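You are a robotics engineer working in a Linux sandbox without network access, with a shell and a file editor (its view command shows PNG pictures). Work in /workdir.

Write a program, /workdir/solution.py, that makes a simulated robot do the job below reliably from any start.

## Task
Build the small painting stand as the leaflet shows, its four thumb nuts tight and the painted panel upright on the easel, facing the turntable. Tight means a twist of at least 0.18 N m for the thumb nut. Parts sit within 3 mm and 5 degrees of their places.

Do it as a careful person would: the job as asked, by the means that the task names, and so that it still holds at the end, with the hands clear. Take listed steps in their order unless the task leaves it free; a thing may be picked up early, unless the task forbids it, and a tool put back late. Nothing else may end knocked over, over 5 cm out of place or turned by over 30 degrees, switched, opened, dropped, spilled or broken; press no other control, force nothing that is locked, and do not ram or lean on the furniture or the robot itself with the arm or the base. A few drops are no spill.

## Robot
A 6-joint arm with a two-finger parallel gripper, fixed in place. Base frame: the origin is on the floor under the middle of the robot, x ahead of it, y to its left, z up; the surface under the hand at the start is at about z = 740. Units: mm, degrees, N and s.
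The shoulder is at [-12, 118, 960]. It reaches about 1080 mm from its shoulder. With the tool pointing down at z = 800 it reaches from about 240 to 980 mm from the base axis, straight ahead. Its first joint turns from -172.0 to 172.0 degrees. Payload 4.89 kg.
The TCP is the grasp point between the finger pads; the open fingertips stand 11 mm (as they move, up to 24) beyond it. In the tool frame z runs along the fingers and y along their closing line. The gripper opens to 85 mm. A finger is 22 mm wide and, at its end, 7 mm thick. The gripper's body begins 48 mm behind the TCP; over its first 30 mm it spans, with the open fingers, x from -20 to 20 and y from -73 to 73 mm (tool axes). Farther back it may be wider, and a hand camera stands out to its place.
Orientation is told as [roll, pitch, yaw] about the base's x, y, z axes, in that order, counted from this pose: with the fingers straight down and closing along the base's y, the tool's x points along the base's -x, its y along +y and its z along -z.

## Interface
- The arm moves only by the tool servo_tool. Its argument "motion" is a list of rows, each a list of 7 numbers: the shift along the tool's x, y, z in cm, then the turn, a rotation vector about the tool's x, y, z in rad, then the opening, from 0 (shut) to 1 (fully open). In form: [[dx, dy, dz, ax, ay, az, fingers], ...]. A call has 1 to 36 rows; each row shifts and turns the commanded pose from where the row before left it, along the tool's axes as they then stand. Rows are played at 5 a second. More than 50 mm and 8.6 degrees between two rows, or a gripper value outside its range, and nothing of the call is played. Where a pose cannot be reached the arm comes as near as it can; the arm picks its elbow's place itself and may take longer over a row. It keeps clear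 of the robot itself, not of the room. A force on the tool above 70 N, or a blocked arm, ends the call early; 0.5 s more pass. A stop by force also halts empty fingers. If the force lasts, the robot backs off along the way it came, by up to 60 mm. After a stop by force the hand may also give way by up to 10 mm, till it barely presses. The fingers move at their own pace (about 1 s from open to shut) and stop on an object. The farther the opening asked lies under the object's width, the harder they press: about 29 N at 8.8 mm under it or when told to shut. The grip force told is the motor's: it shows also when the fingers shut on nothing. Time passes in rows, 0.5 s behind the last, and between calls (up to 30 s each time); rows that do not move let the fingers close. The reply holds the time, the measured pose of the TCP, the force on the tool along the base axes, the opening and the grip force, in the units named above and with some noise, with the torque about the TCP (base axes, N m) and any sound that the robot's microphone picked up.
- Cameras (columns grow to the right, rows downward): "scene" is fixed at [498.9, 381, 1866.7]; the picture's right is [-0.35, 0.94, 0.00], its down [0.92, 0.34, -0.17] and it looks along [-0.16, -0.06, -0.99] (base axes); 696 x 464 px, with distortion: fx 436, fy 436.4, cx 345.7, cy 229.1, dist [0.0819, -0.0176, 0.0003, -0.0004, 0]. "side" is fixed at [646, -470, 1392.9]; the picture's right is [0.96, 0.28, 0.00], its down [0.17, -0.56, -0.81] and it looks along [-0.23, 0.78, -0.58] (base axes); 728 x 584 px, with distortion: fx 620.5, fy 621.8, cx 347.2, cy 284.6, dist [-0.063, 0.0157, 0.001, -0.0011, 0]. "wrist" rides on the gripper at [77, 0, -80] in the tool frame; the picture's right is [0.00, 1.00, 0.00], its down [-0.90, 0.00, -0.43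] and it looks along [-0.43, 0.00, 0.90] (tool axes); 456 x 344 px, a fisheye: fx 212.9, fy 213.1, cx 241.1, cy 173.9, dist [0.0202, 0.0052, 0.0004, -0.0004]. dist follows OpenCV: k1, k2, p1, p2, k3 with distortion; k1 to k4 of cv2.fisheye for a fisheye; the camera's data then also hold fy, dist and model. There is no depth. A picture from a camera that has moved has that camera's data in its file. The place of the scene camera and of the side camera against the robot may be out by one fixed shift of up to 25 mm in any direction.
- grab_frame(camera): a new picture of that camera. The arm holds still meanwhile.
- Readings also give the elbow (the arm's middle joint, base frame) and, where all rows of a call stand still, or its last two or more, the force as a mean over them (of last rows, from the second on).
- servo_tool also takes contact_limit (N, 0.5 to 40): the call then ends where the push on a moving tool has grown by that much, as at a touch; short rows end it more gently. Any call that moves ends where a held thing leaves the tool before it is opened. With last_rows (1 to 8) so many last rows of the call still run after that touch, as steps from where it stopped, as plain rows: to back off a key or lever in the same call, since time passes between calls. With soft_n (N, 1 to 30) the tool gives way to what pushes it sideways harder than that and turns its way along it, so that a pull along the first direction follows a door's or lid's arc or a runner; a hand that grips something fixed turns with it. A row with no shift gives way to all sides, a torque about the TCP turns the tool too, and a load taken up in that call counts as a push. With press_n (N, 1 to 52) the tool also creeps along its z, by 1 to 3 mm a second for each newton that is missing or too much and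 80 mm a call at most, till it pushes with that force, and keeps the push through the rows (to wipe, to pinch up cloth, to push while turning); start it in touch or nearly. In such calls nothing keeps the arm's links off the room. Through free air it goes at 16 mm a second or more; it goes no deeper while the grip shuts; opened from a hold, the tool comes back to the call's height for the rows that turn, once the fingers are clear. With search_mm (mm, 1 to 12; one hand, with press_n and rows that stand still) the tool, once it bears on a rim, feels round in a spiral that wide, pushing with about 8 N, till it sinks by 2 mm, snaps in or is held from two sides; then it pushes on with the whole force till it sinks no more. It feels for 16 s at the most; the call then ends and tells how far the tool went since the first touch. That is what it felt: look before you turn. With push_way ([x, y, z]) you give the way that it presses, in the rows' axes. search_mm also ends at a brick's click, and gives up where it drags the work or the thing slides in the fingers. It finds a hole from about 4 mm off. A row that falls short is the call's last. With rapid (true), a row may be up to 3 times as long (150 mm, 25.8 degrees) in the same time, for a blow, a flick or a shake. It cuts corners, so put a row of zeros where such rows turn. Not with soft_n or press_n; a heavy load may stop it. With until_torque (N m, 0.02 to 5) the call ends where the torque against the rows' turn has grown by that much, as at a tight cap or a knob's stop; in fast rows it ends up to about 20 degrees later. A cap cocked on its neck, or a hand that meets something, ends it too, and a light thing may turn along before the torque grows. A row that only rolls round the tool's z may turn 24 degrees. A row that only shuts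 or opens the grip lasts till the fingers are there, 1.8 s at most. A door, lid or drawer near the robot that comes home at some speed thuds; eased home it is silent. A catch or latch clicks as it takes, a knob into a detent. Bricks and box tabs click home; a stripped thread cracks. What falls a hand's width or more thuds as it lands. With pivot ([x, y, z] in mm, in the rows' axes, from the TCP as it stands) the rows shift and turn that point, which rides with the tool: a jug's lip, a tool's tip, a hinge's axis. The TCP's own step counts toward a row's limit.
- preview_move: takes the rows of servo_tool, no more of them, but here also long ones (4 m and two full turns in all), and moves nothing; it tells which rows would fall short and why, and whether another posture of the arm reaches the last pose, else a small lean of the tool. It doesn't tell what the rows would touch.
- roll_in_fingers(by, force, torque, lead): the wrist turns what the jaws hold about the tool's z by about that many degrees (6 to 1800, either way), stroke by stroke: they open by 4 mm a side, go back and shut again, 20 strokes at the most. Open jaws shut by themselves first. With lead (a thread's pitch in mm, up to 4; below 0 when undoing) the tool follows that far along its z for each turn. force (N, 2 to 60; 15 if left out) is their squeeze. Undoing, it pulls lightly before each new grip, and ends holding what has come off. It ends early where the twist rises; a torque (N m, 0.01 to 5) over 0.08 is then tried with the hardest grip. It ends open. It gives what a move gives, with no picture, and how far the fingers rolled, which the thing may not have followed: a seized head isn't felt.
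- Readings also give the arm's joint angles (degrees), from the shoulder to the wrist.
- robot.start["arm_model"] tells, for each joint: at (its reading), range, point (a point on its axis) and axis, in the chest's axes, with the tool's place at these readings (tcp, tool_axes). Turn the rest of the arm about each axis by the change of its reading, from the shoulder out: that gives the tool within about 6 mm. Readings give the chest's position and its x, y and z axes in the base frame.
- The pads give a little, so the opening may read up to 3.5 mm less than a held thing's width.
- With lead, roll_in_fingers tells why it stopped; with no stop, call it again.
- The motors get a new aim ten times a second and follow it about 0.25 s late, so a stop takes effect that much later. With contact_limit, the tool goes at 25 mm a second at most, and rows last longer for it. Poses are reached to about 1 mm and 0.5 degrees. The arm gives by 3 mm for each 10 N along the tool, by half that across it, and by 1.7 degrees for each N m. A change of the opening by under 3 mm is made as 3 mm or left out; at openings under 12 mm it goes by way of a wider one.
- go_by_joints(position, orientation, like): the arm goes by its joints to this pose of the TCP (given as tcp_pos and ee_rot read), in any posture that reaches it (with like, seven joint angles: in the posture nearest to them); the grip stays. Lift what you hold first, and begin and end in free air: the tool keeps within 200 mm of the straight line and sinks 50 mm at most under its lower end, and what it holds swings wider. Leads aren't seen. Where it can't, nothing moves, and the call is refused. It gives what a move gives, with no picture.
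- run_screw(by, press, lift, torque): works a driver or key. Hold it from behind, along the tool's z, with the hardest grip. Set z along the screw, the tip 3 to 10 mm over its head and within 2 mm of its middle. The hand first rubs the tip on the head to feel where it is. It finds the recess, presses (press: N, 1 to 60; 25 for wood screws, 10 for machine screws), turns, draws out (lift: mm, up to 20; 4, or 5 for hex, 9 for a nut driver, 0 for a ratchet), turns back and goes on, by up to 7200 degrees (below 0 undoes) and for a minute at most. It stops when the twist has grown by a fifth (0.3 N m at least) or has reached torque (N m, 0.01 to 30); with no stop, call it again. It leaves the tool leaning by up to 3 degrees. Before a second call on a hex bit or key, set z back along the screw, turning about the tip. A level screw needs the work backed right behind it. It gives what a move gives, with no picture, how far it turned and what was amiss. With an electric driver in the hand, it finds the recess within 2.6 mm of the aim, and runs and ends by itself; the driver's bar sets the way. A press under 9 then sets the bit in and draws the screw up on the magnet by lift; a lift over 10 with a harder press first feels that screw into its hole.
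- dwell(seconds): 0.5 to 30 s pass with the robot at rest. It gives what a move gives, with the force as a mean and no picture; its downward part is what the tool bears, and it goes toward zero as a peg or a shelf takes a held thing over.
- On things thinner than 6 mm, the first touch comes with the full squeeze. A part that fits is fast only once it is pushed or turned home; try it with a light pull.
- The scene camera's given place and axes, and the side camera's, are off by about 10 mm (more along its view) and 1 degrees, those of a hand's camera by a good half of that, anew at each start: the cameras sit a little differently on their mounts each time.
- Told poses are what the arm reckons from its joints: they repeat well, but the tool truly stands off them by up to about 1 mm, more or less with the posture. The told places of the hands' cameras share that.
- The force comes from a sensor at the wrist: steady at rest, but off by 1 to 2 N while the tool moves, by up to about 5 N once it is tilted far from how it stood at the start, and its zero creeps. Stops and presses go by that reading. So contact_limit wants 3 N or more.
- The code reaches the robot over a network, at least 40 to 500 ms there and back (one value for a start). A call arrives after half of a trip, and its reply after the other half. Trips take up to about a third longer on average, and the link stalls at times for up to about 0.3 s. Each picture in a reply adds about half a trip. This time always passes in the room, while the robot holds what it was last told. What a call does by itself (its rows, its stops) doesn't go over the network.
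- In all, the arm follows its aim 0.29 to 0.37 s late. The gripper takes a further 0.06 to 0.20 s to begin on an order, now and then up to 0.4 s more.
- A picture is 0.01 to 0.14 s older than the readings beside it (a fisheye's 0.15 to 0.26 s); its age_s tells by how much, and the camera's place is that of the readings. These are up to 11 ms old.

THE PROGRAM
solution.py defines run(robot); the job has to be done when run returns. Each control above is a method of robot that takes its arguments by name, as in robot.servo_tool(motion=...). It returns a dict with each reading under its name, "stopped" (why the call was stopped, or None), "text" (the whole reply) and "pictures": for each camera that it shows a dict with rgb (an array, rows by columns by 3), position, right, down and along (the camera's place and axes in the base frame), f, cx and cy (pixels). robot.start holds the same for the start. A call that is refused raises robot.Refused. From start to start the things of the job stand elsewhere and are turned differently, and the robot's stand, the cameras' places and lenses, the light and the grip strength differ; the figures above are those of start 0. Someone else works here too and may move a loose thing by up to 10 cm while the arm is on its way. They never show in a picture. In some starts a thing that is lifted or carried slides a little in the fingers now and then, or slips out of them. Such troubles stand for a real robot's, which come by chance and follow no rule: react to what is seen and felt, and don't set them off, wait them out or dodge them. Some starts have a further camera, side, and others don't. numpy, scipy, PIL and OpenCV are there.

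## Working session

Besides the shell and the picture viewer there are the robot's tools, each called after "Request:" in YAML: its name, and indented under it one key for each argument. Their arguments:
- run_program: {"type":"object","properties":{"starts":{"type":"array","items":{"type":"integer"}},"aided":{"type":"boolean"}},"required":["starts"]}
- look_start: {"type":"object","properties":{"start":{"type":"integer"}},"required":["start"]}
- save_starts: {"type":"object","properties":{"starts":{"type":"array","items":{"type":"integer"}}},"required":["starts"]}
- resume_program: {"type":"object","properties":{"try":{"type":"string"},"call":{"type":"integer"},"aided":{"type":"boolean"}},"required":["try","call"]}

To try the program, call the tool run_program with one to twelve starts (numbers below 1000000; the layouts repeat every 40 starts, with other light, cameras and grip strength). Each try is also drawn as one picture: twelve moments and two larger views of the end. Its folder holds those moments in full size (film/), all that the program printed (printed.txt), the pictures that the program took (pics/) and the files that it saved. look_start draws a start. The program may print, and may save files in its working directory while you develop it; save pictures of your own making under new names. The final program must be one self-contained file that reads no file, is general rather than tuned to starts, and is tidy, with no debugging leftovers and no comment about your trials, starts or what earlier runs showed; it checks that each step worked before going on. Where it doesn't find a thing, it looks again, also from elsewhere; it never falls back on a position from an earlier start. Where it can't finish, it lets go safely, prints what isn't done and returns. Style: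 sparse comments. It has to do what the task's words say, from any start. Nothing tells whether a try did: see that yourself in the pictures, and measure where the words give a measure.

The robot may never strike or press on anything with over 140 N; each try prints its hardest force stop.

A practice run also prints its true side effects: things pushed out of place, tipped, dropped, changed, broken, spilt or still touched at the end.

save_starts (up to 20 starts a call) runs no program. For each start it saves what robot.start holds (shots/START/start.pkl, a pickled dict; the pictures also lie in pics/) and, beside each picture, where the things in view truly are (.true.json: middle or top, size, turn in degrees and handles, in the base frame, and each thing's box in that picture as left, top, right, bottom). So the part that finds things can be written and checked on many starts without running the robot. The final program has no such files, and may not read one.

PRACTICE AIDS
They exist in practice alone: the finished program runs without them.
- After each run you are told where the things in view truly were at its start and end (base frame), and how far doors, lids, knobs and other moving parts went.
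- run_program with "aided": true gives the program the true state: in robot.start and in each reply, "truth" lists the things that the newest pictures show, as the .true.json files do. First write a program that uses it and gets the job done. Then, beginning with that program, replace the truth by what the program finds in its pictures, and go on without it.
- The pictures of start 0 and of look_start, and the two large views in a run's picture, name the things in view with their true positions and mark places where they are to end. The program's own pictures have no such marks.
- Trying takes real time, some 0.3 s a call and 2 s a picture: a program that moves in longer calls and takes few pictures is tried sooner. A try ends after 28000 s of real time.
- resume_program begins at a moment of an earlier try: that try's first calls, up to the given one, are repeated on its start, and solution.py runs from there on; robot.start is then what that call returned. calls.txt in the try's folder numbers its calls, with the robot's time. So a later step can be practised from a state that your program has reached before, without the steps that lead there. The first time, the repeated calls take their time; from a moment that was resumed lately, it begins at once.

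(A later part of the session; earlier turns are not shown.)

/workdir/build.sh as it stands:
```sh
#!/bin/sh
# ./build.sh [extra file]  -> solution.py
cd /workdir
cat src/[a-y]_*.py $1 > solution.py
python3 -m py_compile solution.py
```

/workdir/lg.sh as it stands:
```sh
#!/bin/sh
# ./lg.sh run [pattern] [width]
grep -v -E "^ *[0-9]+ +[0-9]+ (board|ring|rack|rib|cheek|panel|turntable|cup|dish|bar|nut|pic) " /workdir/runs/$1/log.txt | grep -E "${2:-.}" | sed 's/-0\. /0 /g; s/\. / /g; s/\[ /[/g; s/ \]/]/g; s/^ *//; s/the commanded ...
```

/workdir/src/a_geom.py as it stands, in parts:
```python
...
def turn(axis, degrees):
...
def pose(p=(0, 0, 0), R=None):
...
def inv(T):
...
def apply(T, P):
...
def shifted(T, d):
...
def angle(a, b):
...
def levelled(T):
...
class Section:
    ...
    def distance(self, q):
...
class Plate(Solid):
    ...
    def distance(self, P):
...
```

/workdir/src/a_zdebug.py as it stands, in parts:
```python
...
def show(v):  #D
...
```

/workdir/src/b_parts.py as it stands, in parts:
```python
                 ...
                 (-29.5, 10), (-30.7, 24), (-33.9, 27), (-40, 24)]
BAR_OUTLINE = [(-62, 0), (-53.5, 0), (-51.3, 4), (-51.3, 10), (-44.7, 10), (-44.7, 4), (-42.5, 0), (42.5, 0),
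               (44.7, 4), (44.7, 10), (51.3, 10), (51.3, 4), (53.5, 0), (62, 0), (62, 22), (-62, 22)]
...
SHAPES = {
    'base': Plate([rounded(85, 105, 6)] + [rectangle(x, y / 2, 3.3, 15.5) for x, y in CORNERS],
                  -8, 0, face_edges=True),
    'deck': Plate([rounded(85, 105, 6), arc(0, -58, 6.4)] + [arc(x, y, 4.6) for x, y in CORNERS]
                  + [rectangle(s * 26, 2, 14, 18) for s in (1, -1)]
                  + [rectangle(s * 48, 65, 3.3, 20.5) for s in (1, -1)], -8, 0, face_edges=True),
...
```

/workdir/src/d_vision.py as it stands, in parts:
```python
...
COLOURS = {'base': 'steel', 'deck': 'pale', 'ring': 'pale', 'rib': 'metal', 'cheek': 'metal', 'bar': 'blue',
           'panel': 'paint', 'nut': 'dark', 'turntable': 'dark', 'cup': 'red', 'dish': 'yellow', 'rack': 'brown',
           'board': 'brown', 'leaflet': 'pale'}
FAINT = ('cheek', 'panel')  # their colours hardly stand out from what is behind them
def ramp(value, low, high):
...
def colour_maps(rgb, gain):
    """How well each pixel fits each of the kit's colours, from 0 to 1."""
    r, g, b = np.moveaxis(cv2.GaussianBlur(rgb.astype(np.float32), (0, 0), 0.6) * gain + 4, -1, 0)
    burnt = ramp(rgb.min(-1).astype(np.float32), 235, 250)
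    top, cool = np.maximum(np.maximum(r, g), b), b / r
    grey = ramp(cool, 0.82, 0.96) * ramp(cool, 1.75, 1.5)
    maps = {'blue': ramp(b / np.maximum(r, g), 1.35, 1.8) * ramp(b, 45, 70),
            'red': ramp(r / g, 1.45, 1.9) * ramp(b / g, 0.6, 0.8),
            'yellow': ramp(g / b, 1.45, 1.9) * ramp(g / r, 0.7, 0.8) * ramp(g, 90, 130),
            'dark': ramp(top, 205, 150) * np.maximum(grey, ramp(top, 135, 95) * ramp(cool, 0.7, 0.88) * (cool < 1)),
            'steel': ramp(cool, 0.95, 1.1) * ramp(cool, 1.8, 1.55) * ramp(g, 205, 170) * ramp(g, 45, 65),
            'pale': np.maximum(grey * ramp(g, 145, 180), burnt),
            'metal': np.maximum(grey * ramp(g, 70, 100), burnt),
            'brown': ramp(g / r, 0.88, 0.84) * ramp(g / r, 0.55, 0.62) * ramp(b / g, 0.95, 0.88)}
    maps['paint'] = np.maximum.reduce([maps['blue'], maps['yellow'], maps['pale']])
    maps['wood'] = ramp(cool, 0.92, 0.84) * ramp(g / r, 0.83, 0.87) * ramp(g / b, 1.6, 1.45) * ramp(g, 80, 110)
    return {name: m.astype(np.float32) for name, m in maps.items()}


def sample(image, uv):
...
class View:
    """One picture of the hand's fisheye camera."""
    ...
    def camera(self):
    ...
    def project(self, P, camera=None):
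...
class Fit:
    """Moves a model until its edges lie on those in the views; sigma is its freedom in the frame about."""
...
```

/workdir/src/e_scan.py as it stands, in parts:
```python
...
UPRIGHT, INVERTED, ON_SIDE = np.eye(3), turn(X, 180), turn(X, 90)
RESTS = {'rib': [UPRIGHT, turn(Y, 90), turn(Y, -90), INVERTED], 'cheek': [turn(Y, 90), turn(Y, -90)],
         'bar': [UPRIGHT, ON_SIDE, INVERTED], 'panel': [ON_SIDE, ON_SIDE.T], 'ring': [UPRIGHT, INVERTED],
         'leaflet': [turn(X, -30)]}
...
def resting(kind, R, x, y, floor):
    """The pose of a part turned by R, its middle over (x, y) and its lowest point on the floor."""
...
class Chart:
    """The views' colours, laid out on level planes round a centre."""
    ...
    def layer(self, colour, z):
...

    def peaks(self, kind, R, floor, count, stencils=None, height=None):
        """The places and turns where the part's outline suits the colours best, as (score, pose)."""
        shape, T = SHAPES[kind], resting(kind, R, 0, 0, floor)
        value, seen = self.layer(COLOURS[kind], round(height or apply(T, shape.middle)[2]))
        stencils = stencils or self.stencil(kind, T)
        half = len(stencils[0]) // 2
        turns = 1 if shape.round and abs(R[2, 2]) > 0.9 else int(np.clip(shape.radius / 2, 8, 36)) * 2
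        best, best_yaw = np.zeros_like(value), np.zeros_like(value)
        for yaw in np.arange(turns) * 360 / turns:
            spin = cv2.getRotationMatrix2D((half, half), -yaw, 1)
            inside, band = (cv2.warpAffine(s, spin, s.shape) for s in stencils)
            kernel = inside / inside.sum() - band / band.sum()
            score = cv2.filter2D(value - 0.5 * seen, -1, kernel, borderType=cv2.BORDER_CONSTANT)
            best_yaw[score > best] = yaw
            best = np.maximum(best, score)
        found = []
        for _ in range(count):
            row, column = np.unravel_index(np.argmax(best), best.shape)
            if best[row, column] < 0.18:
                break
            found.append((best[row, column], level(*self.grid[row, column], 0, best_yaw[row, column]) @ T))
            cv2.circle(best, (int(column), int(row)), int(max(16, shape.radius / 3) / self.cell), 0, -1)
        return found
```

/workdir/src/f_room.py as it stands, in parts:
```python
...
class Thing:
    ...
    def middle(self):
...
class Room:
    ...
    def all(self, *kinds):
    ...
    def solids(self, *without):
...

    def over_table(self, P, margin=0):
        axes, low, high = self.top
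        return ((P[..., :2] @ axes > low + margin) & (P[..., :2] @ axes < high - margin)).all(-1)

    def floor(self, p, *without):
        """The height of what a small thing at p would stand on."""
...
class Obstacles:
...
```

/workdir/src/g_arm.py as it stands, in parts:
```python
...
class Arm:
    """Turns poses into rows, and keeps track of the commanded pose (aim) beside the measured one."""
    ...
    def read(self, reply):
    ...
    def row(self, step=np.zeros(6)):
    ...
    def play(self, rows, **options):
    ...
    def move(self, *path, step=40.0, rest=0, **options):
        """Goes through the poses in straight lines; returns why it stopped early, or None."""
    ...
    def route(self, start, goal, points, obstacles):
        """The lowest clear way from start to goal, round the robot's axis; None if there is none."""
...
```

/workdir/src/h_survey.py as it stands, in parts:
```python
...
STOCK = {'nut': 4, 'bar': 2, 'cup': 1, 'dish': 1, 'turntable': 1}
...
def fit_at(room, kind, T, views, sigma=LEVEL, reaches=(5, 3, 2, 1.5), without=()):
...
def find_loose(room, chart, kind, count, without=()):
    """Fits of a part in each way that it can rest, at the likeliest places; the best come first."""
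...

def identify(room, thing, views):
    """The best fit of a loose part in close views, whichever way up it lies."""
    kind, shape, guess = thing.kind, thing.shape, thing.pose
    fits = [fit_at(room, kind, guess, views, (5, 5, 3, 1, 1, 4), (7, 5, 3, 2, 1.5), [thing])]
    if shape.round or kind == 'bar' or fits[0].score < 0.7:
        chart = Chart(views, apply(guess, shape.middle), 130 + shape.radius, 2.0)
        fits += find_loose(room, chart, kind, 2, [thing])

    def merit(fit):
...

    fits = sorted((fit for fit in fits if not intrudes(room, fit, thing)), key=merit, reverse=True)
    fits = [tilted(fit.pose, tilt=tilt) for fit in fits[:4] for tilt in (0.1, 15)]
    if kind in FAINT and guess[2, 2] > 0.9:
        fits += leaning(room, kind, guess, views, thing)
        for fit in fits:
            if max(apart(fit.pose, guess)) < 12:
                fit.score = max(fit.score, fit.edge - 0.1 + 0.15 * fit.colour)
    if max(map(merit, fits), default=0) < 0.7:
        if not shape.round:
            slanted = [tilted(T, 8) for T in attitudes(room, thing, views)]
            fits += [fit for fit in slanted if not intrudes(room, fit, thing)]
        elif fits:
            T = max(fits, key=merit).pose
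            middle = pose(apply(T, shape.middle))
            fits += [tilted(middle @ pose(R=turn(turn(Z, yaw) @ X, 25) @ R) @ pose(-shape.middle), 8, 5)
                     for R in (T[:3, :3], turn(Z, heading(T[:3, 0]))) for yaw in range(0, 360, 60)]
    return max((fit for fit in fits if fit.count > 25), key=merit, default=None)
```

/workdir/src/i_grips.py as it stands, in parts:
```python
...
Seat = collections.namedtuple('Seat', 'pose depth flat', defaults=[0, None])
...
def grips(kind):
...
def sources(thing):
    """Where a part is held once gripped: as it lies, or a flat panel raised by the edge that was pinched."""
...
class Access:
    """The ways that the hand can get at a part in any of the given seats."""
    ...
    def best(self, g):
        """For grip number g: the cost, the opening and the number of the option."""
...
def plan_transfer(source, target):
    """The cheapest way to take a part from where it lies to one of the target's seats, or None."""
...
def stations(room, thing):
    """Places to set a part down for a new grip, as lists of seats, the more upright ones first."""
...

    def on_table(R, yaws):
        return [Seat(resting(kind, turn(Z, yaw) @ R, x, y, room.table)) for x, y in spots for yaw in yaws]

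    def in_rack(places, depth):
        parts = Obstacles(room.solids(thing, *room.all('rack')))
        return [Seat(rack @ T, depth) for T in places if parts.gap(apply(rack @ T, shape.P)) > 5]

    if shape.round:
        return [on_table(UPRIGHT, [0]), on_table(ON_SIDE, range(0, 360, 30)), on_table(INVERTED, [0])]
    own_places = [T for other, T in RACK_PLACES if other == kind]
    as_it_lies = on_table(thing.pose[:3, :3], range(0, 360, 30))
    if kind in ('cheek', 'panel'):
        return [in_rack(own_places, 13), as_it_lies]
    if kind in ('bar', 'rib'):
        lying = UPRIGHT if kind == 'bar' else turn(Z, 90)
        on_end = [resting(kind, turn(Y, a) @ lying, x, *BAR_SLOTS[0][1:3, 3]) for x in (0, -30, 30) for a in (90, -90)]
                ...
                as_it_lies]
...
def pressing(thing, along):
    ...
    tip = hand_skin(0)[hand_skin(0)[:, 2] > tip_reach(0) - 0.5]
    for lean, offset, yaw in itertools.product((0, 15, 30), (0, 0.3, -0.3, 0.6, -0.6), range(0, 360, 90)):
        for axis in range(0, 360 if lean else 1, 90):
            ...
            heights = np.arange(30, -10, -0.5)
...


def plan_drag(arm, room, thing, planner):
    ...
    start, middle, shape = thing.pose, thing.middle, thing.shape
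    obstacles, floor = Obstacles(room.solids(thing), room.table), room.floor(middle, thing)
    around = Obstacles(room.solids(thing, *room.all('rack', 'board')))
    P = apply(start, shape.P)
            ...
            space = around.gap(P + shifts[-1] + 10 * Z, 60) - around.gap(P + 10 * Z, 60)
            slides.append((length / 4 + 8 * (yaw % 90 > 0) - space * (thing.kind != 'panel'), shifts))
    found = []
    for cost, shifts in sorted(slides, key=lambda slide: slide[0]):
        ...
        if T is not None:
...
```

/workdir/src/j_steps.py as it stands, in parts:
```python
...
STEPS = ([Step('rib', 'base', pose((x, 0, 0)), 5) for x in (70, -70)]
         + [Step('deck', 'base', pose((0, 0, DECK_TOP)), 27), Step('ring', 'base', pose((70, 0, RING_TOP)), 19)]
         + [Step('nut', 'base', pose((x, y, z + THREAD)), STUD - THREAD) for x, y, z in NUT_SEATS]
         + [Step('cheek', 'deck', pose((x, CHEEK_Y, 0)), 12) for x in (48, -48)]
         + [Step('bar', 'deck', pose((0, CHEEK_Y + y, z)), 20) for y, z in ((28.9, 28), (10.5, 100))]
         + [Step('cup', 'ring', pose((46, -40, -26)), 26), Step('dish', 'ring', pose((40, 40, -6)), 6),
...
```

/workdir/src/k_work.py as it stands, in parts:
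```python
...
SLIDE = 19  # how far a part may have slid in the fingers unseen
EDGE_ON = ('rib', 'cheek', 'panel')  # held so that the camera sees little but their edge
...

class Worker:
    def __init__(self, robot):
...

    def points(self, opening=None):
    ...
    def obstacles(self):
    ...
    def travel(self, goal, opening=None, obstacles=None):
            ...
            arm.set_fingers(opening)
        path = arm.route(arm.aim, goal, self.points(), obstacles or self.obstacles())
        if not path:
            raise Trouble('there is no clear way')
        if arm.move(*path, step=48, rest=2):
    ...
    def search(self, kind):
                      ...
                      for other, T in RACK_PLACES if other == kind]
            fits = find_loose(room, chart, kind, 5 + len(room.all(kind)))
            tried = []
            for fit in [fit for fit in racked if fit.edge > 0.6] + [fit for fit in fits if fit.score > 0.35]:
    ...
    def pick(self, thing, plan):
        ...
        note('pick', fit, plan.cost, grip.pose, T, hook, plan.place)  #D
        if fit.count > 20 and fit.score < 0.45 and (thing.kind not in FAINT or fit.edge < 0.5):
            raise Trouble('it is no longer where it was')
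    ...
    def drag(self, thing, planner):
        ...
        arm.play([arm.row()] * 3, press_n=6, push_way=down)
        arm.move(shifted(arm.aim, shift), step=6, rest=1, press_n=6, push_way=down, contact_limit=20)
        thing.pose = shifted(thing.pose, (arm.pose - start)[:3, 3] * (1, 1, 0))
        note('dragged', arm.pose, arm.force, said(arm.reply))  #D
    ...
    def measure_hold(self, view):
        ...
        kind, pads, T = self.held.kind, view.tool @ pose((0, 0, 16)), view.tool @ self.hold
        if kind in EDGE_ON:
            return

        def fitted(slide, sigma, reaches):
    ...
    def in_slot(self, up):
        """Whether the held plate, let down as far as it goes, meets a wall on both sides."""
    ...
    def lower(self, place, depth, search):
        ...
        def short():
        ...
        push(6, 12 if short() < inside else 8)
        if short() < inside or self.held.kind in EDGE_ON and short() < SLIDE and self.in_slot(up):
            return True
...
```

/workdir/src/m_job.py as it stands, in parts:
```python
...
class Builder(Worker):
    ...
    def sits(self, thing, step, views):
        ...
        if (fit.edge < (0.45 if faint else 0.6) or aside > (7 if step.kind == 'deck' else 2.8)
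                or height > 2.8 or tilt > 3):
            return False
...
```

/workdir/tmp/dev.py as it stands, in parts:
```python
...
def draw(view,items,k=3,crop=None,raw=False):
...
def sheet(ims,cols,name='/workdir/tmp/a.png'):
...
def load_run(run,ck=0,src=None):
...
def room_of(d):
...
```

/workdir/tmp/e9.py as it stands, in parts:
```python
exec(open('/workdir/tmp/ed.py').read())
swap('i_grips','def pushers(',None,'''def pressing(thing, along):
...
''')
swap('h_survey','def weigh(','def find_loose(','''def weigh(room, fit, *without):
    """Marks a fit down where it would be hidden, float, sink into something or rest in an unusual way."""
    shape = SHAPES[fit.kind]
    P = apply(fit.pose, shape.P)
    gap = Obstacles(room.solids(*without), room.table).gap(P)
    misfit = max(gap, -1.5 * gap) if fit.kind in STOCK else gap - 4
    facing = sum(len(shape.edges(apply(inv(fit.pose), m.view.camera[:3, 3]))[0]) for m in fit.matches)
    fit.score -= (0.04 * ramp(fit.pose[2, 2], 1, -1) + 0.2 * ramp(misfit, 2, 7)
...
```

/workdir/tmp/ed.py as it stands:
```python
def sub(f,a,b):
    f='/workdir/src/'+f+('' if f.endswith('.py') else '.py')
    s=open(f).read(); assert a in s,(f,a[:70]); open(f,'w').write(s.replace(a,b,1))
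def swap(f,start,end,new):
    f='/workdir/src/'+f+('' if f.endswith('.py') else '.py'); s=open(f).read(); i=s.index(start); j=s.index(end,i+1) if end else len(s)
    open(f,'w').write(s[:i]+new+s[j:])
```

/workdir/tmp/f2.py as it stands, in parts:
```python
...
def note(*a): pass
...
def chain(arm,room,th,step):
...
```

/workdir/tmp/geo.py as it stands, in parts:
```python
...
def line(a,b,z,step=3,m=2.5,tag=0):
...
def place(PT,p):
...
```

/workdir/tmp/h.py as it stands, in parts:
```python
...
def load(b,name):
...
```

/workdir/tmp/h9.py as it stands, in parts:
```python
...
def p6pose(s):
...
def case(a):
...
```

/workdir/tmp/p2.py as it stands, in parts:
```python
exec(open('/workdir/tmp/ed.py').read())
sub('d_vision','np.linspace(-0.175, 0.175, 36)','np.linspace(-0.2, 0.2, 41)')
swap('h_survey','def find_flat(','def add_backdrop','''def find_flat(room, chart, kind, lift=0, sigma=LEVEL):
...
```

```bash
cd /workdir && cat > tmp/e1.py <<'E'
exec(open('/workdir/tmp/ed.py').read())
sub('h_survey','''    P = apply(fit.pose, shape.P)
    gap = Obstacles(room.solids(*without), room.table).gap(P)
    misfit = max(gap, -1.5 * gap) if fit.kind in STOCK else gap - 4
''','''    P, obstacles = apply(fit.pose, shape.P), Obstacles(room.solids(*without), room.table)
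    gap = obstacles.gap(P)
    if fit.kind == 'turntable':  # its pin may stand in a hole
        gap = min(gap, obstacles.gap(P[shape.P[:, 2] > 7]), key=abs)
    misfit = max(gap, -1.5 * gap) if fit.kind in STOCK else gap - 4
''')
sub('k_work','''        if kind in EDGE_ON:
            return
''','''        if kind == 'cheek' and T[2, 2] > 0.9 and view.tool[2, 2] < -0.9:
            self.hold = inv(view.tool) @ shifted(T, -cheek_slide(view, T) * Z)
            note('slide', cheek_slide(view, T))  #D
        if kind in EDGE_ON:
            return
''')
sub('k_work','''class Worker:''','''def cheek_slide(view, T):
    """How far a held cheek has slid down, told by its dark top notch between the fingers."""
    near_edge = 21 if apply(inv(T), view.camera[:3, 3])[1] > 10 else -1
    marks = [(0, near_edge, z) for z in range(110, 119)] + [(0, y, 120) for y in range(6, 15)]
    slides = np.arange(-6, SLIDE + 3, 0.5)
    light = np.log(sample(view.light, view.project(apply(T, marks) - slides[:, None, None] * Z)).sum(-1) + 0.01)
    contrast = light[:, :9].mean(1) - light[:, 9:].mean(1)
    slide = slides[contrast.argmax()]
    return slide if contrast.max() > 1.5 and abs(slide) > 3 else 0


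class Worker:''')
sub('k_work',"self.held.kind in EDGE_ON and short() < SLIDE and self.in_slot(up)","self.held.kind in ('rib', 'panel') and short() < SLIDE and self.in_slot(up)")
sub('k_work','''        arm.move(shifted(arm.aim, shift), step=6, rest=1, press_n=6, push_way=down, contact_limit=20)
''','''        count = int(np.linalg.norm(shift) / 6)
        rows = [arm.row(np.r_[shift @ arm.pose[:3, :3] / count, 0, 0, 0])] * count + [arm.row()]
        arm.play(rows, press_n=6, push_way=down, contact_limit=20)
''')
sub('k_work','''        path = arm.route(arm.aim, goal, self.points(), obstacles or self.obstacles())
        if not path:
''','''        wary = obstacles or Obstacles(self.room.solids(self.held) + self.room.sway(self.held), self.room.table)
        path = (arm.route(arm.aim, goal, self.points(), wary)
                or arm.route(arm.aim, goal, self.points(), obstacles or self.obstacles()))
        if not path:
''')
sub('f_room','''    def over_table(''','''    def sway(self, *without):
        """Where the panel may have rocked to in its slot of the rack."""
        return [(thing.shape, levelled(thing.pose) @ pose(R=turn(X, lean))) for thing in self.all('panel')
                if thing not in without and not thing.seat and thing.pose[2, 2] > 0.98 for lean in (-5, 5)]

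    def over_table(''')
sub('i_grips','''    obstacles, floor = Obstacles(room.solids(thing), room.table), room.floor(middle, thing)
    around =''','''    obstacles, floor = Obstacles(room.solids(thing) + room.sway(thing), room.table), room.floor(middle, thing)
    around =''')
sub('i_grips','''            slides.append((length / 4 + 8 * (yaw % 90 > 0) - space * (thing.kind != 'panel'), shifts))
''','''            topples = not shape.round and abs(start[2, :3] @ shape.axes[2]) < 0.5 and yaw % 180 > 0
            slides.append((length / 4 + 8 * (yaw % 90 > 0) + 80 * topples - space * (thing.kind != 'panel'), shifts))
''')
sub('i_grips',"on_table(ON_SIDE, range(0, 360, 30)), on_table(INVERTED, [0])]","on_table(side, range(0, 360, 30)), on_table(INVERTED, [0])]")
sub('i_grips',"""    if shape.round:
        return [on_table(UPRIGHT""","""    if shape.round:
        side = turn(X, 65) if kind == 'turntable' else ON_SIDE  # left on its rim, the turntable falls on its face
        return [on_table(UPRIGHT""")
sub('m_job',"or height > 2.8 or tilt > 3):","or height > 2.8 + faint or tilt > 3):")
E
python3 tmp/e1.py && ./build.sh && (timeout 550 python3 tmp/h9.py 028_start101:554 028_start101:568 > tmp/o1.txt 2>&1 &) ; timeout 550 python3 tmp/h9.py 028_start57:645 104:$(grep -m1 "inspect turntable <\[[^]]* -\?180\." runs/027_start104/log.txt | awk '{print $1}'); cat tmp/o1.txt
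```

```text
028_start57:645 turntable [ 494.  -455.2  759.8  180.     0.     0.2] grips 19 stations [4, 48, 4]
  shove (array([ 494.  , -455.19,  783.4 , -180.  ,    0.  , -179.8 ]), array([-70.  ,  -0.24,   0.  ])) 118
  shove None 88
104:1020 turntable [ 331.4  476.2  759.5 -180.     0.     0. ] grips 16 stations [4, 48, 4]
  shove (array([331.4 , 476.21, 783.1 , 180.  ,   0.  , 180.  ]), array([ 0., 45.,  0.])) 88
  shove None 146
028_start101:554 bar [707.1 397.2 739.9   0.    0.  135.5] grips 0 stations [1, 18, 6, 36]
  shove (array([688.59, 432.29, 783.77, 180.  ,  30.  ,  45.5 ]), array([-21.4 ,  21.03,   0.  ])) 23
  plan 5.2 grip [ 52.     0.    32.22 180.     0.     0.  ] lean 0.0 0.0 hinged False direct False 20 7
  plan 2.4 grip [  0.     0.    32.22 180.     0.   180.  ] lean 0.0 0.0 hinged False direct True 20 2
028_start101:568 bar [701.9 391.4 742.8  90.    0.  136.1] grips 0 stations [1, 18, 6, 36]
  shove None 134
```

```bash
cd /workdir && cat > tmp/e2.py <<'E'
exec(open('/workdir/tmp/ed.py').read())
sub('i_grips',"(0, 0.3, -0.3, 0.6, -0.6)","(0, 0.3, -0.3, 0.6, -0.6, 0.85, -0.85)")
E
python3 tmp/e2.py && ./build.sh && cat > tmp/r4.py <<'E'
import sys; sys.argv=['x']
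exec(open('/workdir/tmp/h9.py').read())
arm,room,th,step=case('028_start57:645')
src=Access(arm,room,th,sources(th))
for g in np.flatnonzero(np.isfinite(src.costs.min(1))):
    if src.best(g)[1]: print(g, angle(src.grips[g].pose[:3,2],Z).round(), P6_(src.grips[g].pose)[:3], round(src.grips[g].cost,1))
st=stations(room,th)[0]
for side in (65,70,75):
  for lim in (72,76,81):
    seats=[Seat(resting('turntable',turn(Z,yaw)@turn(X,side),*s.pose[:2,3],room.table)) for s in st for yaw in range(0,360,30)]
    t0=time.time(); p=plan_transfer(src,Access(arm,room,th,seats,lim))
    print(side,lim,p and (round(p.cost,1),angle(p.grip.pose[:3,2],Z).round(),angle((p.place@p.grip.pose)[:3,2],-Z).round()),round(time.time()-t0))
E
(timeout 550 python3 tmp/h9.py 028_start101:568 > tmp/o1.txt 2>&1 &) ; timeout 500 python3 tmp/r4.py; cat tmp/o1.txt
```

```text
0 0.0 [ 0.   0.  -2.9] 0.0
1 0.0 [ 0.   0.  -5.4] 1.8
2 0.0 [ 0.   0.  -7.9] 4.9
3 10.0 [ 0.    2.93 -2.64] 0.0
4 10.0 [ 0.    3.37 -5.11] 1.5
5 10.0 [ 0.    3.8  -7.57] 4.4
7 20.0 [ 0.    6.64 -4.23] 1.5
8 20.0 [ 0.    7.49 -6.58] 4.5
10 30.0 [ 0.   9.7 -2.8] 1.5
11 30.0 [ 0.   10.95 -4.97] 4.5
14 40.0 [ 0.   14.08 -2.78] 4.5
98 40.0 [  0.   -14.08  -2.78] 4.5
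100 30.0 [ 0.  -9.7 -2.8] 1.5
101 30.0 [  0.   -10.95  -4.97] 4.5
103 20.0 [ 0.   -6.64 -4.23] 1.5
104 20.0 [ 0.   -7.49 -6.58] 4.5
105 10.0 [ 0.   -2.93 -2.64] 0.0
106 10.0 [ 0.   -3.37 -5.11] 1.5
107 10.0 [ 0.   -3.8  -7.57] 4.4
65 72 None 1
65 76 None 1
65 81 None 1
70 72 (np.float64(12.2), np.float64(40.0), np.float64(70.0)) 1
70 76 (np.float64(12.2), np.float64(40.0), np.float64(70.0)) 1
70 81 (np.float64(12.2), np.float64(40.0), np.float64(70.0)) 1
75 72 (np.float64(11.9), np.float64(40.0), np.float64(65.0)) 1
75 76 (np.float64(11.9), np.float64(40.0), np.float64(65.0)) 1
75 81 (np.float64(11.9), np.float64(40.0), np.float64(65.0)) 1
028_start101:568 bar [701.9 391.4 742.8  90.    0.  136.1] grips 0 stations [1, 18, 6, 36]
```

```bash
cd /workdir && sed -i 's/side = turn(X, 65)/side = turn(X, 70)/' src/i_grips.py && ./build.sh; cat tmp/o1.txt; for k in 111 112; do ./lg.sh 027_start$k "DROP cheek|inspect cheek|candidate cheek|TROUBLE|STEP . cheek|STEP .. cheek" 150 | awk '/cheek/{f=1} f' | head -16; grep -A12 "DROP cheek" runs/027_start$k/log.txt | grep " pic " | cut -c1-80; done
```

```text
028_start101:568 bar [701.9 391.4 742.8  90.    0.  136.1] grips 0 stations [1, 18, 6, 36]
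250   510 STEP 5 cheek cpu 145.22
256   524 inspect cheek <[573 144.6 758 0 -0.1 -54.5] d[0.1 0.5 0.6 0 -0.1 -0.7] e0.85 c0.63 s0.75 n316>
267   548 DROP cheek 10 16 [494.2 383.6 849.7 0.1 0.1 -44.6]
268   550 TROUBLE Slipped('dropped')
276   563 inspect cheek <[602.9 603.9 747.9 147.6 -90 -13.5] d[0.5 0.7 -0.2 0 0 -0.3] e0.38 c0.29 s0.31 n186>
280   587 inspect cheek <[602.4 604.6 747.5 4.7 -88.5 129.2] d[-0.8 0.5 1.1 -1.2 -1 -0.3] e0.41 c0.29 s0.35 n191>
282   608 inspect cheek <[602.7 605.7 747.1 -78.6 -89.7 -147.1] d[0.6 1.3 -1.7 1.3 0.7 0.4] e0.34 c0.29 s0.31 n229>
286   637 inspect cheek <[549.4 177.2 758.2 0 -0.1 -54.3] d[0 0 0.1 0 0 0] e0.80 c0.60 s0.70 n357>
303   668 STEP 6 cheek cpu 207.02
309   682 inspect cheek <[656.4 555.5 749.9 166.9 -90 160.7] d[-1.2 1.2 -0.1 0 0 0.1] e0.53 c0.45 s0.47 n176>
313   704 inspect cheek <[655.2 556.2 749.5 3.9 -88 -35.2] d[-1.6 -0.2 1.6 1.2 1.7 1] e0.51 c0.36 s0.43 n188>
315   723 inspect cheek <[516.2 696.5 746.6 -167.3 90 135.4] d[1.5 -1.5 0 0 0 0] e0.61 c0.51 s0.46 n225>
334   765 candidate cheek <[970.1 186 744.2 176.1 -86.9 59.8] d[10.2 6.9 -2.4 -2.7 1.5 -2.4] e0.43 c0.37 s0.35 n248>
338   777 inspect cheek <[1115.1 444.8 743.7 -157.9 90 145.6] d[2.2 -3.1 0 0 0 -2.1] e0.54 c0.38 s0.43 n170>
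338   777 TROUBLE Trouble('it cannot be seen from anywhere')
356   812 candidate cheek <[969.7 185.4 744.9 171.9 -86.5 63.9] d[9.9 6.2 -2.1 -3.2 1.5 -2.5] e0.46 c0.37 s0.36 n245>
274   559 pic [ 483.1 363.5 969. 179.8 2.4 -120.1]
276   563 pic [450.4 408.4 960. 180. 16.5 150.1]
278   580 pic [ 590.4 564.9 856.5 -179.9 16.4 -179.9]
280   587 pic [640.8 515. 856.1 179.9 16.6 -90.1]
282   608 pic [644.1 574.1 932.2 180. -11.5 59.9]
284   628 pic [545.7 171. 930.6 180. -11.4 60. ]
286   637 pic [573.7 133.5 919.3 179.9 16.7 -60.1]
256   551 STEP 5 cheek cpu 142.97
266   577 inspect cheek <[678.1 185.6 757.6 0 0 -44.8] d[0 0 0 0 0 0.] e0.86 c0.70 s0.78 n351>
277   600 DROP cheek 12 18 [575.8 477.6 849 -0.2 -0.1 -39.8]
278   601 TROUBLE Slipped('dropped')
286   615 inspect cheek <[667.7 690.8 745 159.6 -90 -19.9] d[-0.9 1.3 -0.1 0 0 -1] e0.39 c0.35 s0.35 n183>
290   636 inspect cheek <[667.5 690.6 744.9 25.1 -89.6 114.8] d[-0.1 0 0.3 -0.4 -0.2 0.2] e0.38 c0.35 s0.37 n178>
292   655 inspect cheek <[667.4 691 744.6 -11 -89.3 150.7] d[-0.2 0.3 0 0 -0.4 -0.2] e0.40 c0.36 s0.38 n260>
306   717 inspect cheek <[649.5 213.5 757.6 -0.3 -0.1 -45.1] d[0 -0.2 1.1 -0.2 0.1 -0.6] e0.82 c0.79 s0.81 n354>
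323   744 STEP 6 cheek cpu 225.67
329   756 inspect cheek <[666.9 691.3 744.4 18.2 -88 121] d[-0.9 -0.1 0.9 -1.4 -0.4 -0.6] e0.41 c0.36 s0.39 n186>
331   771 inspect cheek <[664.7 693.3 742.5 62.7 -90 76.6] d[-2.6 1.9 0 0 0 0] e0.33 c0.35 s0.32 n262>
333   790 inspect cheek <[659.9 697.9 742.6 37.1 -90 102.1] d[-1.8 1.8 0.1 0 0 -0.2] e0.35 c0.36 s0.34 n352>
349   824 candidate cheek <[685.5 679.2 745.7 -74.5 -88.7 47.4] d[-1.7 6 3.5 -0.9 0.8 -0.6] e0.58 c0.42 s0.47 n257>
353   842 inspect cheek <[683.8 684 742.5 -40.4 -90 13.1] d[-0.2 3.4 0 0 0 -0.2] e0.55 c0.49 s0.50 n175>
355   858 inspect cheek <[681.6 684.5 744.2 -73.7 -87.1 46.5] d[-2.3 0.4 2.4 -2.1 2 0.2] e0.55 c0.48 s0.51 n268>
357   873 inspect cheek <[672.2 692.2 745.4 6.3 -90 -33.5] d[-0.5 0.5 0.4 0 0 0] e0.55 c0.49 s0.49 n346>
284   610 pic [ 564.3 457.7 968.1 179.9 2.6 -120. ]
286   615 pic [618.6 452.4 959.6 180. 16.4 -30. ]
288   631 pic [ 708.6 605.7 853.2 -180. 16.4 -90.1]
290   636 pic [ 658.4 656. 853.6 179.9 16.6 -179.9]
292   655 pic [713.2 663.7 928.4 179.9 -11.5 60. ]
294   675 pic [599.8 467.7 859.3 179.9 -11.6 60. ]
296   686 pic [ 616.7 472.5 860.8 -179.9 16.6 -60. ]
```

```bash
cd /workdir && python3 tmp/fails.py 111:274 111:276 112:284 112:286; cat tmp/h3.py | head -30
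```

```text
__name__='x'
exec(open('/workdir/tmp/h1.py').read())
want=sys.argv[1:]
for run,ck,cs,line in cases():
    if want and not any(run.endswith('start'+w) for w in want): continue
    d,m,pics=load_run(run,ck); r=room_of(d); p=r.all('panel')[0]
    if run.endswith('112'): cs=[992,994]
    p.pose[2,3]=r.all("rack")[0].pose[2,3]-13
    views=[View(pics[c],m,85) for c in cs]
    t0=time.time(); f=identify(r,p,views); print(run,P6_(p.pose).round(1),show(f),round(time.time()-t0,1),flush=True)
```

View /workdir/tmp/a.png

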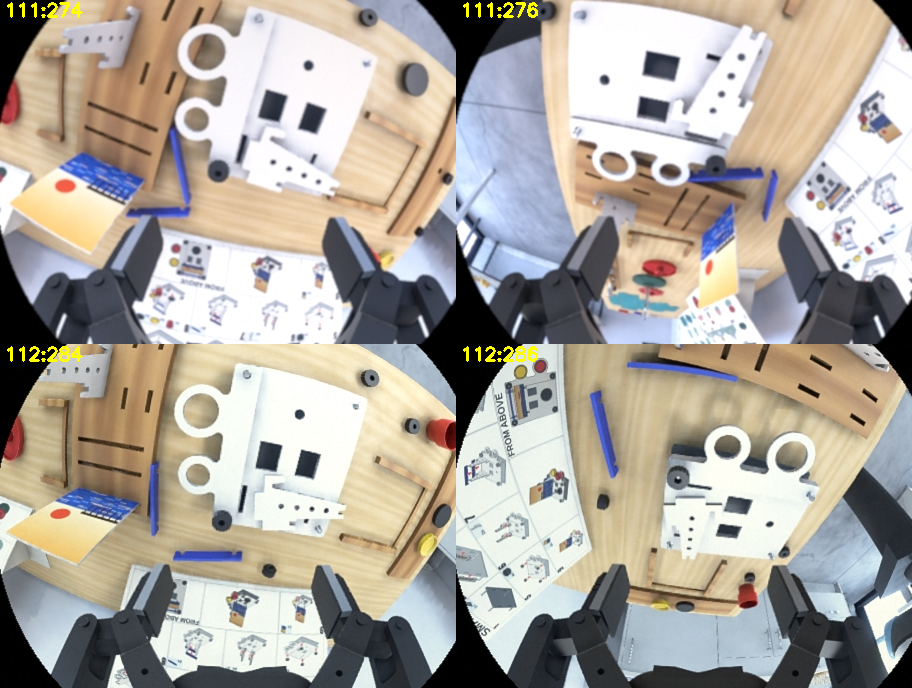

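```bash
cd /workdir && cat tmp/o1.txt; cat > tmp/r5.py <<'E'
exec(open('/workdir/tmp/dev.py').read())
d,m,pics=load_run('028_start70',10); r=room_of(d)
views=[View(pics[c],m,85) for c in (566,568,570,572,575)]
T=pose((559.9,61.6,759.5),Rotation.from_euler('xyz',[156.5,90,127.2],degrees=True).as_matrix())
f=Fit('cheek',T,views,(3,3,2,2,2,3)); T=f.pose; print(show(f))
top=3*np.sign(T[2,0]); y,z=np.meshgrid(np.arange(-45,45,.25),np.arange(125,-15,-.25))
P=apply(T,np.dstack([y*0+top,y,z]))
ims=[sample(v.rgb,v.project(P))[:,:,::-1].copy() for v in views[1:]]
for im in ims:
    for zz in range(0,121,10): cv2.line(im,(0,(125-zz)*4),(12,(125-zz)*4),(0,0,255))
    for yy in range(-40,41,10): cv2.line(im,((yy+45)*4,548),((yy+45)*4,560),(0,0,255))
    g=cv2.cvtColor(im,cv2.COLOR_BGR2HSV)[...,1].astype(float); g=cv2.GaussianBlur(g,(0,0),6)
    mx=(g==cv2.dilate(g,np.ones((31,31))))&(SHAPES['cheek'].distance(np.dstack([y*0,y,z]))<-2.9)&(SHAPES['cheek'].section.distance(np.dstack([y,z]))<-6)&(g>25)
    print(np.c_[y[mx],z[mx]].round(1).tolist())
sheet(ims,4)
E
python3 tmp/r5.py
```

```text
028_start101:568 bar [701.9 391.4 742.8  90.    0.  136.1] grips 0 stations [1, 18, 6, 36]
<[560.4  61.3 760.7 157.8  88.  128.9] d[ 0.6 -0.  -0.5  1.6  1.2  0.4] e0.90 c0.77 s0.84 n1061>
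[[7.5, 89.5], [5.5, 67.5], [3.5, 46.2], [1.8, 24.2]]
[[7.5, 89.8], [5.5, 67.8], [3.5, 46.2], [1.8, 24.0]]
[[8.2, 90.5], [6.2, 67.8], [3.8, 46.2], [2.0, 24.2]]
[[8.2, 90.0], [4.0, 44.8], [1.0, 23.2]]
```

View /workdir/tmp/a.png

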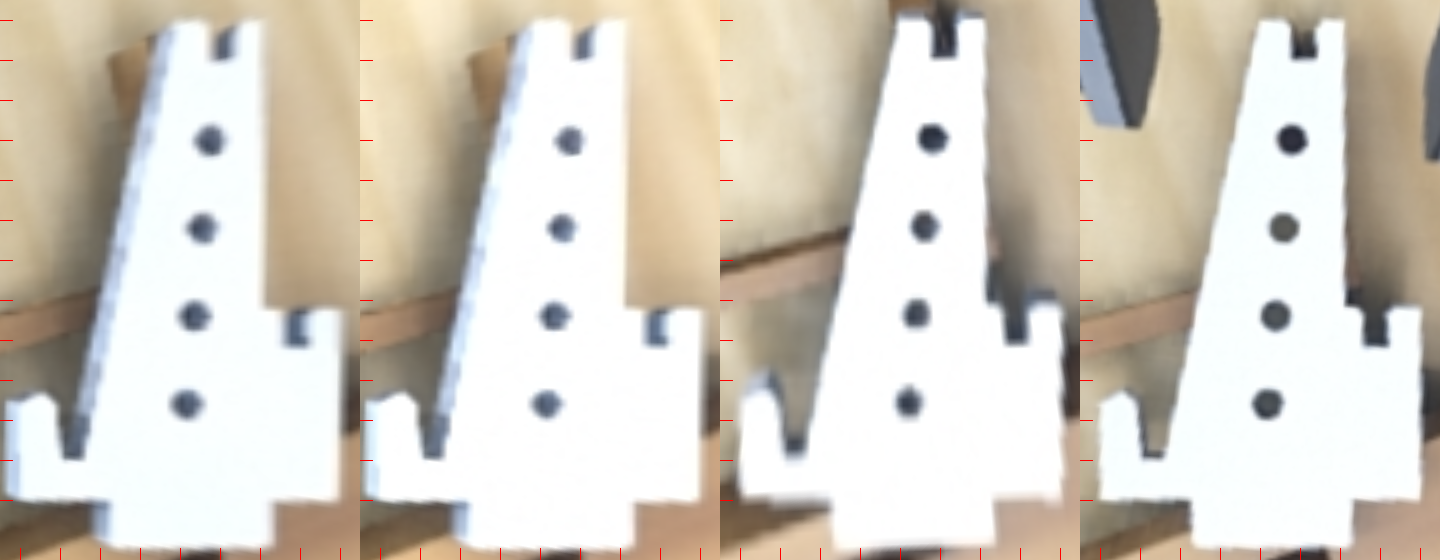

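```bash
cd /workdir && pkill -f h9.py; cat > tmp/e3.py <<'E'
exec(open('/workdir/tmp/ed.py').read())
sub('d_vision',"""    return {name: m.astype""","""    maps['hole'] = ramp(cv2.GaussianBlur(g, (0, 0), 4) / g, 1.02, 1.3)
    return {name: m.astype""")
sub('e_scan',"def peaks(self, kind, R, floor, count, stencils=None, height=None):","def peaks(self, kind, R, floor, count, stencils=None, height=None, colour=None):")
sub('e_scan',"self.layer(COLOURS[kind], round(","self.layer(colour or COLOURS[kind], round(")
sub('b_parts',"BAR_OUTLINE =","CHEEK_HOLES = [(1.7, 24), (3.7, 46), (5.7, 68), (7.7, 90), (10.5, 113), (28.9, 41), (-27, 13)]  # with its notches\nBAR_OUTLINE =")
sub('h_survey',"def identify(",'''def on_deck(room, views, *without):
    """Fits of a cheek that lies on the deck, whose colour it shares; its dark holes give it away."""
    deck, shape, found = room.all('deck')[0], SHAPES['cheek'], []
    chart, steps = Chart(views, deck.middle, 170, 1.5), np.arange(-60, 61) * 1.5
    for R, lift in itertools.product(RESTS['cheek'], (0, 6, 12)):
        P = (np.dstack(np.meshgrid(steps, steps, 0)) @ R + shape.middle)[..., 1:]
        away = np.linalg.norm(P[:, :, None] - CHEEK_HOLES, axis=-1).min(-1)
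        stencils = np.float32(away < 3), np.float32((away > 6) & (away < 14) & (shape.section.distance(P) < -1.5))
        floor = deck.pose[2, 3] + lift
        found += chart.peaks('cheek', R, floor, 2, stencils, floor + 6, 'hole')
    fits = [fit_at(room, 'cheek', T @ pose(shape.middle, turn(axis, tilt)) @ pose(-shape.middle), views,
                   (4, 4, 4, 6, 6, 4), (3, 3, 3, 2, 1.5), without)
            for _, T in sorted(found, key=lambda peak: -peak[0])[:4]
            for axis, tilt in ((Y, 0), (Y, 6), (Y, -6), (Z, 10), (Z, -10))]
    note('holes', [round(s, 2) for s, _ in found], max(fits, key=lambda fit: fit.edge, default=None))  #D
    for fit in fits:
        fit.score = max(fit.score, fit.edge)
    return [fit for fit in fits if fit.edge > 0.5]


def identify(''')
E
python3 tmp/e3.py; cat > tmp/r6.py <<'E'
exec(open('/workdir/tmp/dev.py').read())
def note(*a): print(' '.join(show(v) for v in a))
ims=[]
for run,css in (('027_start111',[(274,276),(274,276,278)]),('027_start112',[(284,286),(284,286,294,296)])):
  d,m,pics=load_run(run,5); r=room_of(d); th=min(r.all('cheek'),key=lambda t:np.linalg.norm(t.pose[:2,3]-((573,144) if '111' in run else (678,185))))
  for cs in css:
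    views=[View(pics[c],m,85) for c in cs]; t0=time.time()
    fits=on_deck(r,views,th); print(time.time()-t0,[round(f.edge,2) for f in fits])
    if fits:
        f=best(fits); ims.append(draw(views[1],[('cheek',f.pose)],3,(520,400)))
sheet(ims,2)
E
python3 tmp/r6.py
```

```text
holes [np.float32(0.46), np.float32(0.44), np.float32(0.55), np.float32(0.5), np.float32(0.49), np.float32(0.46), np.float32(0.57), np.float32(0.43), np.float32(0.73), np.float32(0.47), np.float32(0.64), np.float32(0.45)] <[483.1 396.2 795.9 -54.8 -82.7   8.6] d[ 1.  -0.9 -0.6  5.8 -0.1  1.1] e0.69 c0.21 s0.45 n431>
4.267863035202026 [np.float64(0.68), np.float64(0.68), np.float64(0.69), np.float64(0.68), np.float64(0.68), np.float64(0.69), np.float64(0.68), np.float64(0.61), np.float64(0.69), np.float64(0.69), np.float64(0.68), np.float64(0.68), np.float64(0.67), np.float64(0.68), np.float64(0.68)]
holes [np.float32(0.46), np.float32(0.45), np.float32(0.55), np.float32(0.5), np.float32(0.49), np.float32(0.46), np.float32(0.57), np.float32(0.43), np.float32(0.73), np.float32(0.47), np.float32(0.64), np.float32(0.45)] <[483.1 396.2 795.9 -54.8 -82.7   8.6] d[ 1.  -0.9 -0.6  5.8 -0.1  1.1] e0.69 c0.21 s0.45 n431>
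4.098710060119629 [np.float64(0.68), np.float64(0.68), np.float64(0.69), np.float64(0.68), np.float64(0.68), np.float64(0.69), np.float64(0.68), np.float64(0.61), np.float64(0.69), np.float64(0.69), np.float64(0.68), np.float64(0.68), np.float64(0.67), np.float64(0.68), np.float64(0.68)]
holes [np.float32(0.56), np.float32(0.53), np.float32(0.39), np.float32(0.36), np.float32(0.32), np.float32(0.29), np.float32(0.7), np.float32(0.51), np.float32(0.43), np.float32(0.34), np.float32(0.32), np.float32(0.31)] <[556.4 498.4 786.1 -46.2 -89.2  16.6] d[ 0.1  0.5 -1.2 -8.8  5.9  2.2] e0.64 c0.23 s0.44 n297>
3.8235325813293457 [np.float64(0.64), np.float64(0.63), np.float64(0.57), np.float64(0.63), np.float64(0.64)]
holes [np.float32(0.54), np.float32(0.52), np.float32(0.3), np.float32(0.28), np.float32(0.26), np.float32(0.25), np.float32(0.65), np.float32(0.5), np.float32(0.31), np.float32(0.3), np.float32(0.28), np.float32(0.27)] <[556.1 498.2 787.1 -85.1 -89.4  55.4] d[-0.1  0.5 -0.6 -0.5  0.3  2. ] e0.60 c0.23 s0.41 n569>
6.75058650970459 [np.float64(0.6), np.float64(0.59), np.float64(0.55), np.float64(0.57), np.float64(0.59)]
```

View /workdir/tmp/a.png

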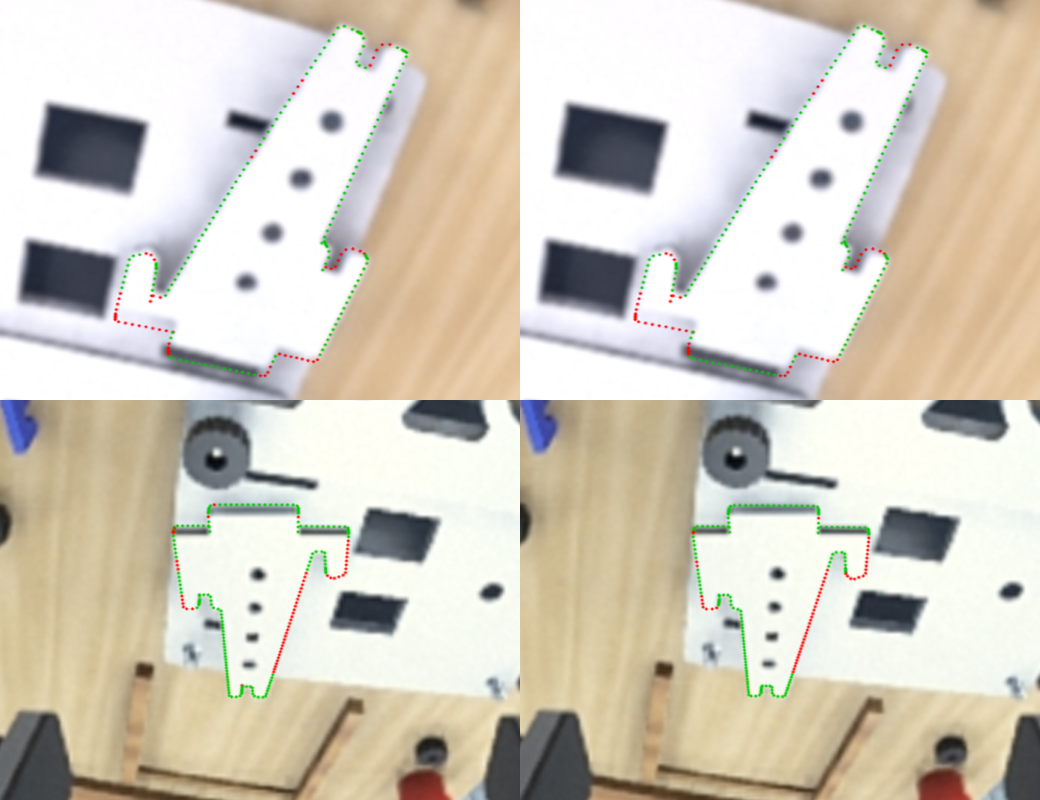

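```bash
cd /workdir && cat > tmp/e4.py <<'E'
exec(open('/workdir/tmp/ed.py').read())
sub('h_survey',"""        fit.score = max(fit.score, fit.edge)
    return [fit for fit in fits if fit.edge > 0.5]""","""        fit.score = fit.edge + 0.2
    return sorted((fit for fit in fits if fit.edge > 0.5 and fit.count > 150), key=lambda fit: -fit.edge)[:1]""")
sub('h_survey',"""            for _, T in sorted(found, key=lambda peak: -peak[0])[:4]
""","""            for suit, T in sorted(found, key=lambda peak: -peak[0])[:4] if suit > 0.45
""")
sub('h_survey',"""    if max(map(merit, fits), default=0) < 0.7:
        if not shape.round:""","""    if max(map(merit, fits), default=0) < 0.7:
        if kind == 'cheek':
            fits += on_deck(room, views, thing)
        if not shape.round:""")
sub('k_work',"""            fits = find_loose(room, chart, kind, 5 + len(room.all(kind)))
""","""            fits = on_deck(room, chart.views) if kind == 'cheek' else []
            fits += find_loose(room, chart, kind, 5 + len(room.all(kind)))
""")
sub('k_work',"(thing.kind not in FAINT or fit.edge < 0.5)","(thing.kind not in FAINT or fit.edge < 0.4)")
E
python3 tmp/e4.py; cat > tmp/r6.py <<'E'
import sys; which=sys.argv[1]; sys.argv=['x']
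exec(open('/workdir/tmp/h9.py').read())
def note(*a): print(' '.join(show(v) for v in a)[-150:]) if a[0]=='holes' else 0
run,cs,g={'111':('027_start111',(274,276),'494.2 383.6 849.7 0.1 0.1 -44.6'),'112':('027_start112',(284,286),'575.8 477.6 849 -0.2 -0.1 -39.8')}[which]
d,m,pics=load_run(run,5); r=room_of(d); th=min(r.all('cheek'),key=lambda t:np.linalg.norm(t.pose[:2,3]-((573,144) if '111' in run else (678,185))))
th.pose=p6pose(g); th.pose=resting('cheek',th.pose[:3,:3],*th.middle[:2],r.floor(th.middle,th))
f=identify(r,th,[View(pics[c],m,85) for c in cs]); print(show(f),flush=True); th.pose=f.pose
R.start=pickle.load(open(f'/workdir/shots/{int(which)%40}/start.pkl','rb')); arm=Arm(R)
chain(arm,r,th,STEPS[8])
for run in (['028_start53','028_start60','028_start66'] if which=='111' else ['028_start55','028_start64','028_start70']):
    d,m,pics=load_run(run,11); r=room_of(d); cs=sorted(pics)
    for sel in ([c for c in cs if c>d['call']-25][:4], cs[-4:]):
        print(run,len(on_deck(r,[View(pics[c],m,85) for c in sel])))
E
(timeout 550 python3 tmp/r6.py 111 > tmp/o1.txt 2>&1 &) ; timeout 550 python3 tmp/r6.py 112; sleep 20; cat tmp/o1.txt
```

```text
 np.float32(0.34), np.float32(0.32), np.float32(0.31)] <[556.4 498.4 786.1 -46.2 -89.2  16.6] d[ 0.1  0.5 -1.2 -8.8  5.9  2.2] e0.64 c0.23 s0.44 n297>
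<[556.4 498.4 786.1 -46.2 -89.2  16.6] d[ 0.1  0.5 -1.2 -8.8  5.9  2.2] e0.64 c0.23 s0.84 n297>
  shove (array([509.41, 525.03, 813.72, 180.  ,   0.  , -29.59]), array([-67.48, -18.6 ,   0.  ])) 10
  plan 11.9 grip [  22.35    5.75   73.54 -167.81  -59.43  169.46] lean 29.0 60.0 hinged False direct False 47 1
  plan 0.1 grip [  0.     9.   118.22 180.     0.   -90.  ] lean 0.0 0.0 hinged False direct True 20 0
at32(0.41), np.float32(0.45), np.float32(0.44)] <[ 701.8  -52.8  790.5    7.2  -78.5 -145.4] d[ 2.   5.8  0.3  2.5 -5.  -0.7] e0.24 c-0.02 s0.11 n149>
028_start55 0
2), np.float32(0.34), np.float32(0.32), np.float32(0.36), np.float32(0.3), np.float32(0.32), np.float32(0.29), np.float32(0.31), np.float32(0.3)] None
028_start55 0
oat32(0.36), np.float32(0.45), np.float32(0.39)] <[ 246.9  537.6  808.6 -178.5  -83.   -44.2] d[-3.2  2.1  2.1  0.8  0.6 -0.3] e0.17 c0.00 s0.08 n207>
028_start64 0
, np.float32(0.27), np.float32(0.25), np.float32(0.33), np.float32(0.31), np.float32(0.24), np.float32(0.24), np.float32(0.24), np.float32(0.24)] None
028_start64 0
, np.float32(0.48), np.float32(0.49), np.float32(0.48)] <[450.1 450.3 781.6  63.2 -85.2  -6.8] d[-2.1 -2.7 -4.2  0.7  4.8  3.5] e0.70 c0.27 s0.49 n71>
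028_start70 0
), np.float32(0.28), np.float32(0.28), np.float32(0.37), np.float32(0.35), np.float32(0.39), np.float32(0.35), np.float32(0.31), np.float32(0.3)] None
028_start70 0
 np.float32(0.47), np.float32(0.64), np.float32(0.45)] <[483.1 396.2 795.9 -54.8 -82.7   8.6] d[ 1.  -0.9 -0.6  5.8 -0.1  1.1] e0.69 c0.21 s0.45 n431>
<[483.1 396.2 795.9 -54.8 -82.7   8.6] d[ 1.  -0.9 -0.6  5.8 -0.1  1.1] e0.69 c0.21 s0.89 n431>
  plan 10.1 grip [  22.71    5.35   69.89 -162.48  -69.11  163.56] lean 18.0 70.0 hinged False direct False 47 7
  plan 0.1 grip [  0.     9.   118.22 180.     0.   -90.  ] lean 0.0 0.0 hinged False direct True 20 0
8), np.float32(0.39), np.float32(0.39), np.float32(0.37), np.float32(0.36), np.float32(0.36), np.float32(0.36), np.float32(0.4), np.float32(0.4)] None
028_start53 0
, np.float32(0.27), np.float32(0.27), np.float32(0.32), np.float32(0.29), np.float32(0.26), np.float32(0.25), np.float32(0.27), np.float32(0.25)] None
028_start53 0
4), np.float32(0.44), np.float32(0.43), np.float32(0.41), np.float32(0.4), np.float32(0.42), np.float32(0.4), np.float32(0.43), np.float32(0.41)] None
028_start60 0
, np.float32(0.34), np.float32(0.32), np.float32(0.35), np.float32(0.33), np.float32(0.35), np.float32(0.33), np.float32(0.34), np.float32(0.33)] None
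028_start60 0
3), np.float32(0.3), np.float32(0.28), np.float32(0.36), np.float32(0.33), np.float32(0.3), np.float32(0.29), np.float32(0.29), np.float32(0.28)] None
028_start66 0
, np.float32(0.35), np.float32(0.32), np.float32(0.35), np.float32(0.34), np.float32(0.32), np.float32(0.31), np.float32(0.35), np.float32(0.33)] None
028_start66 0
```

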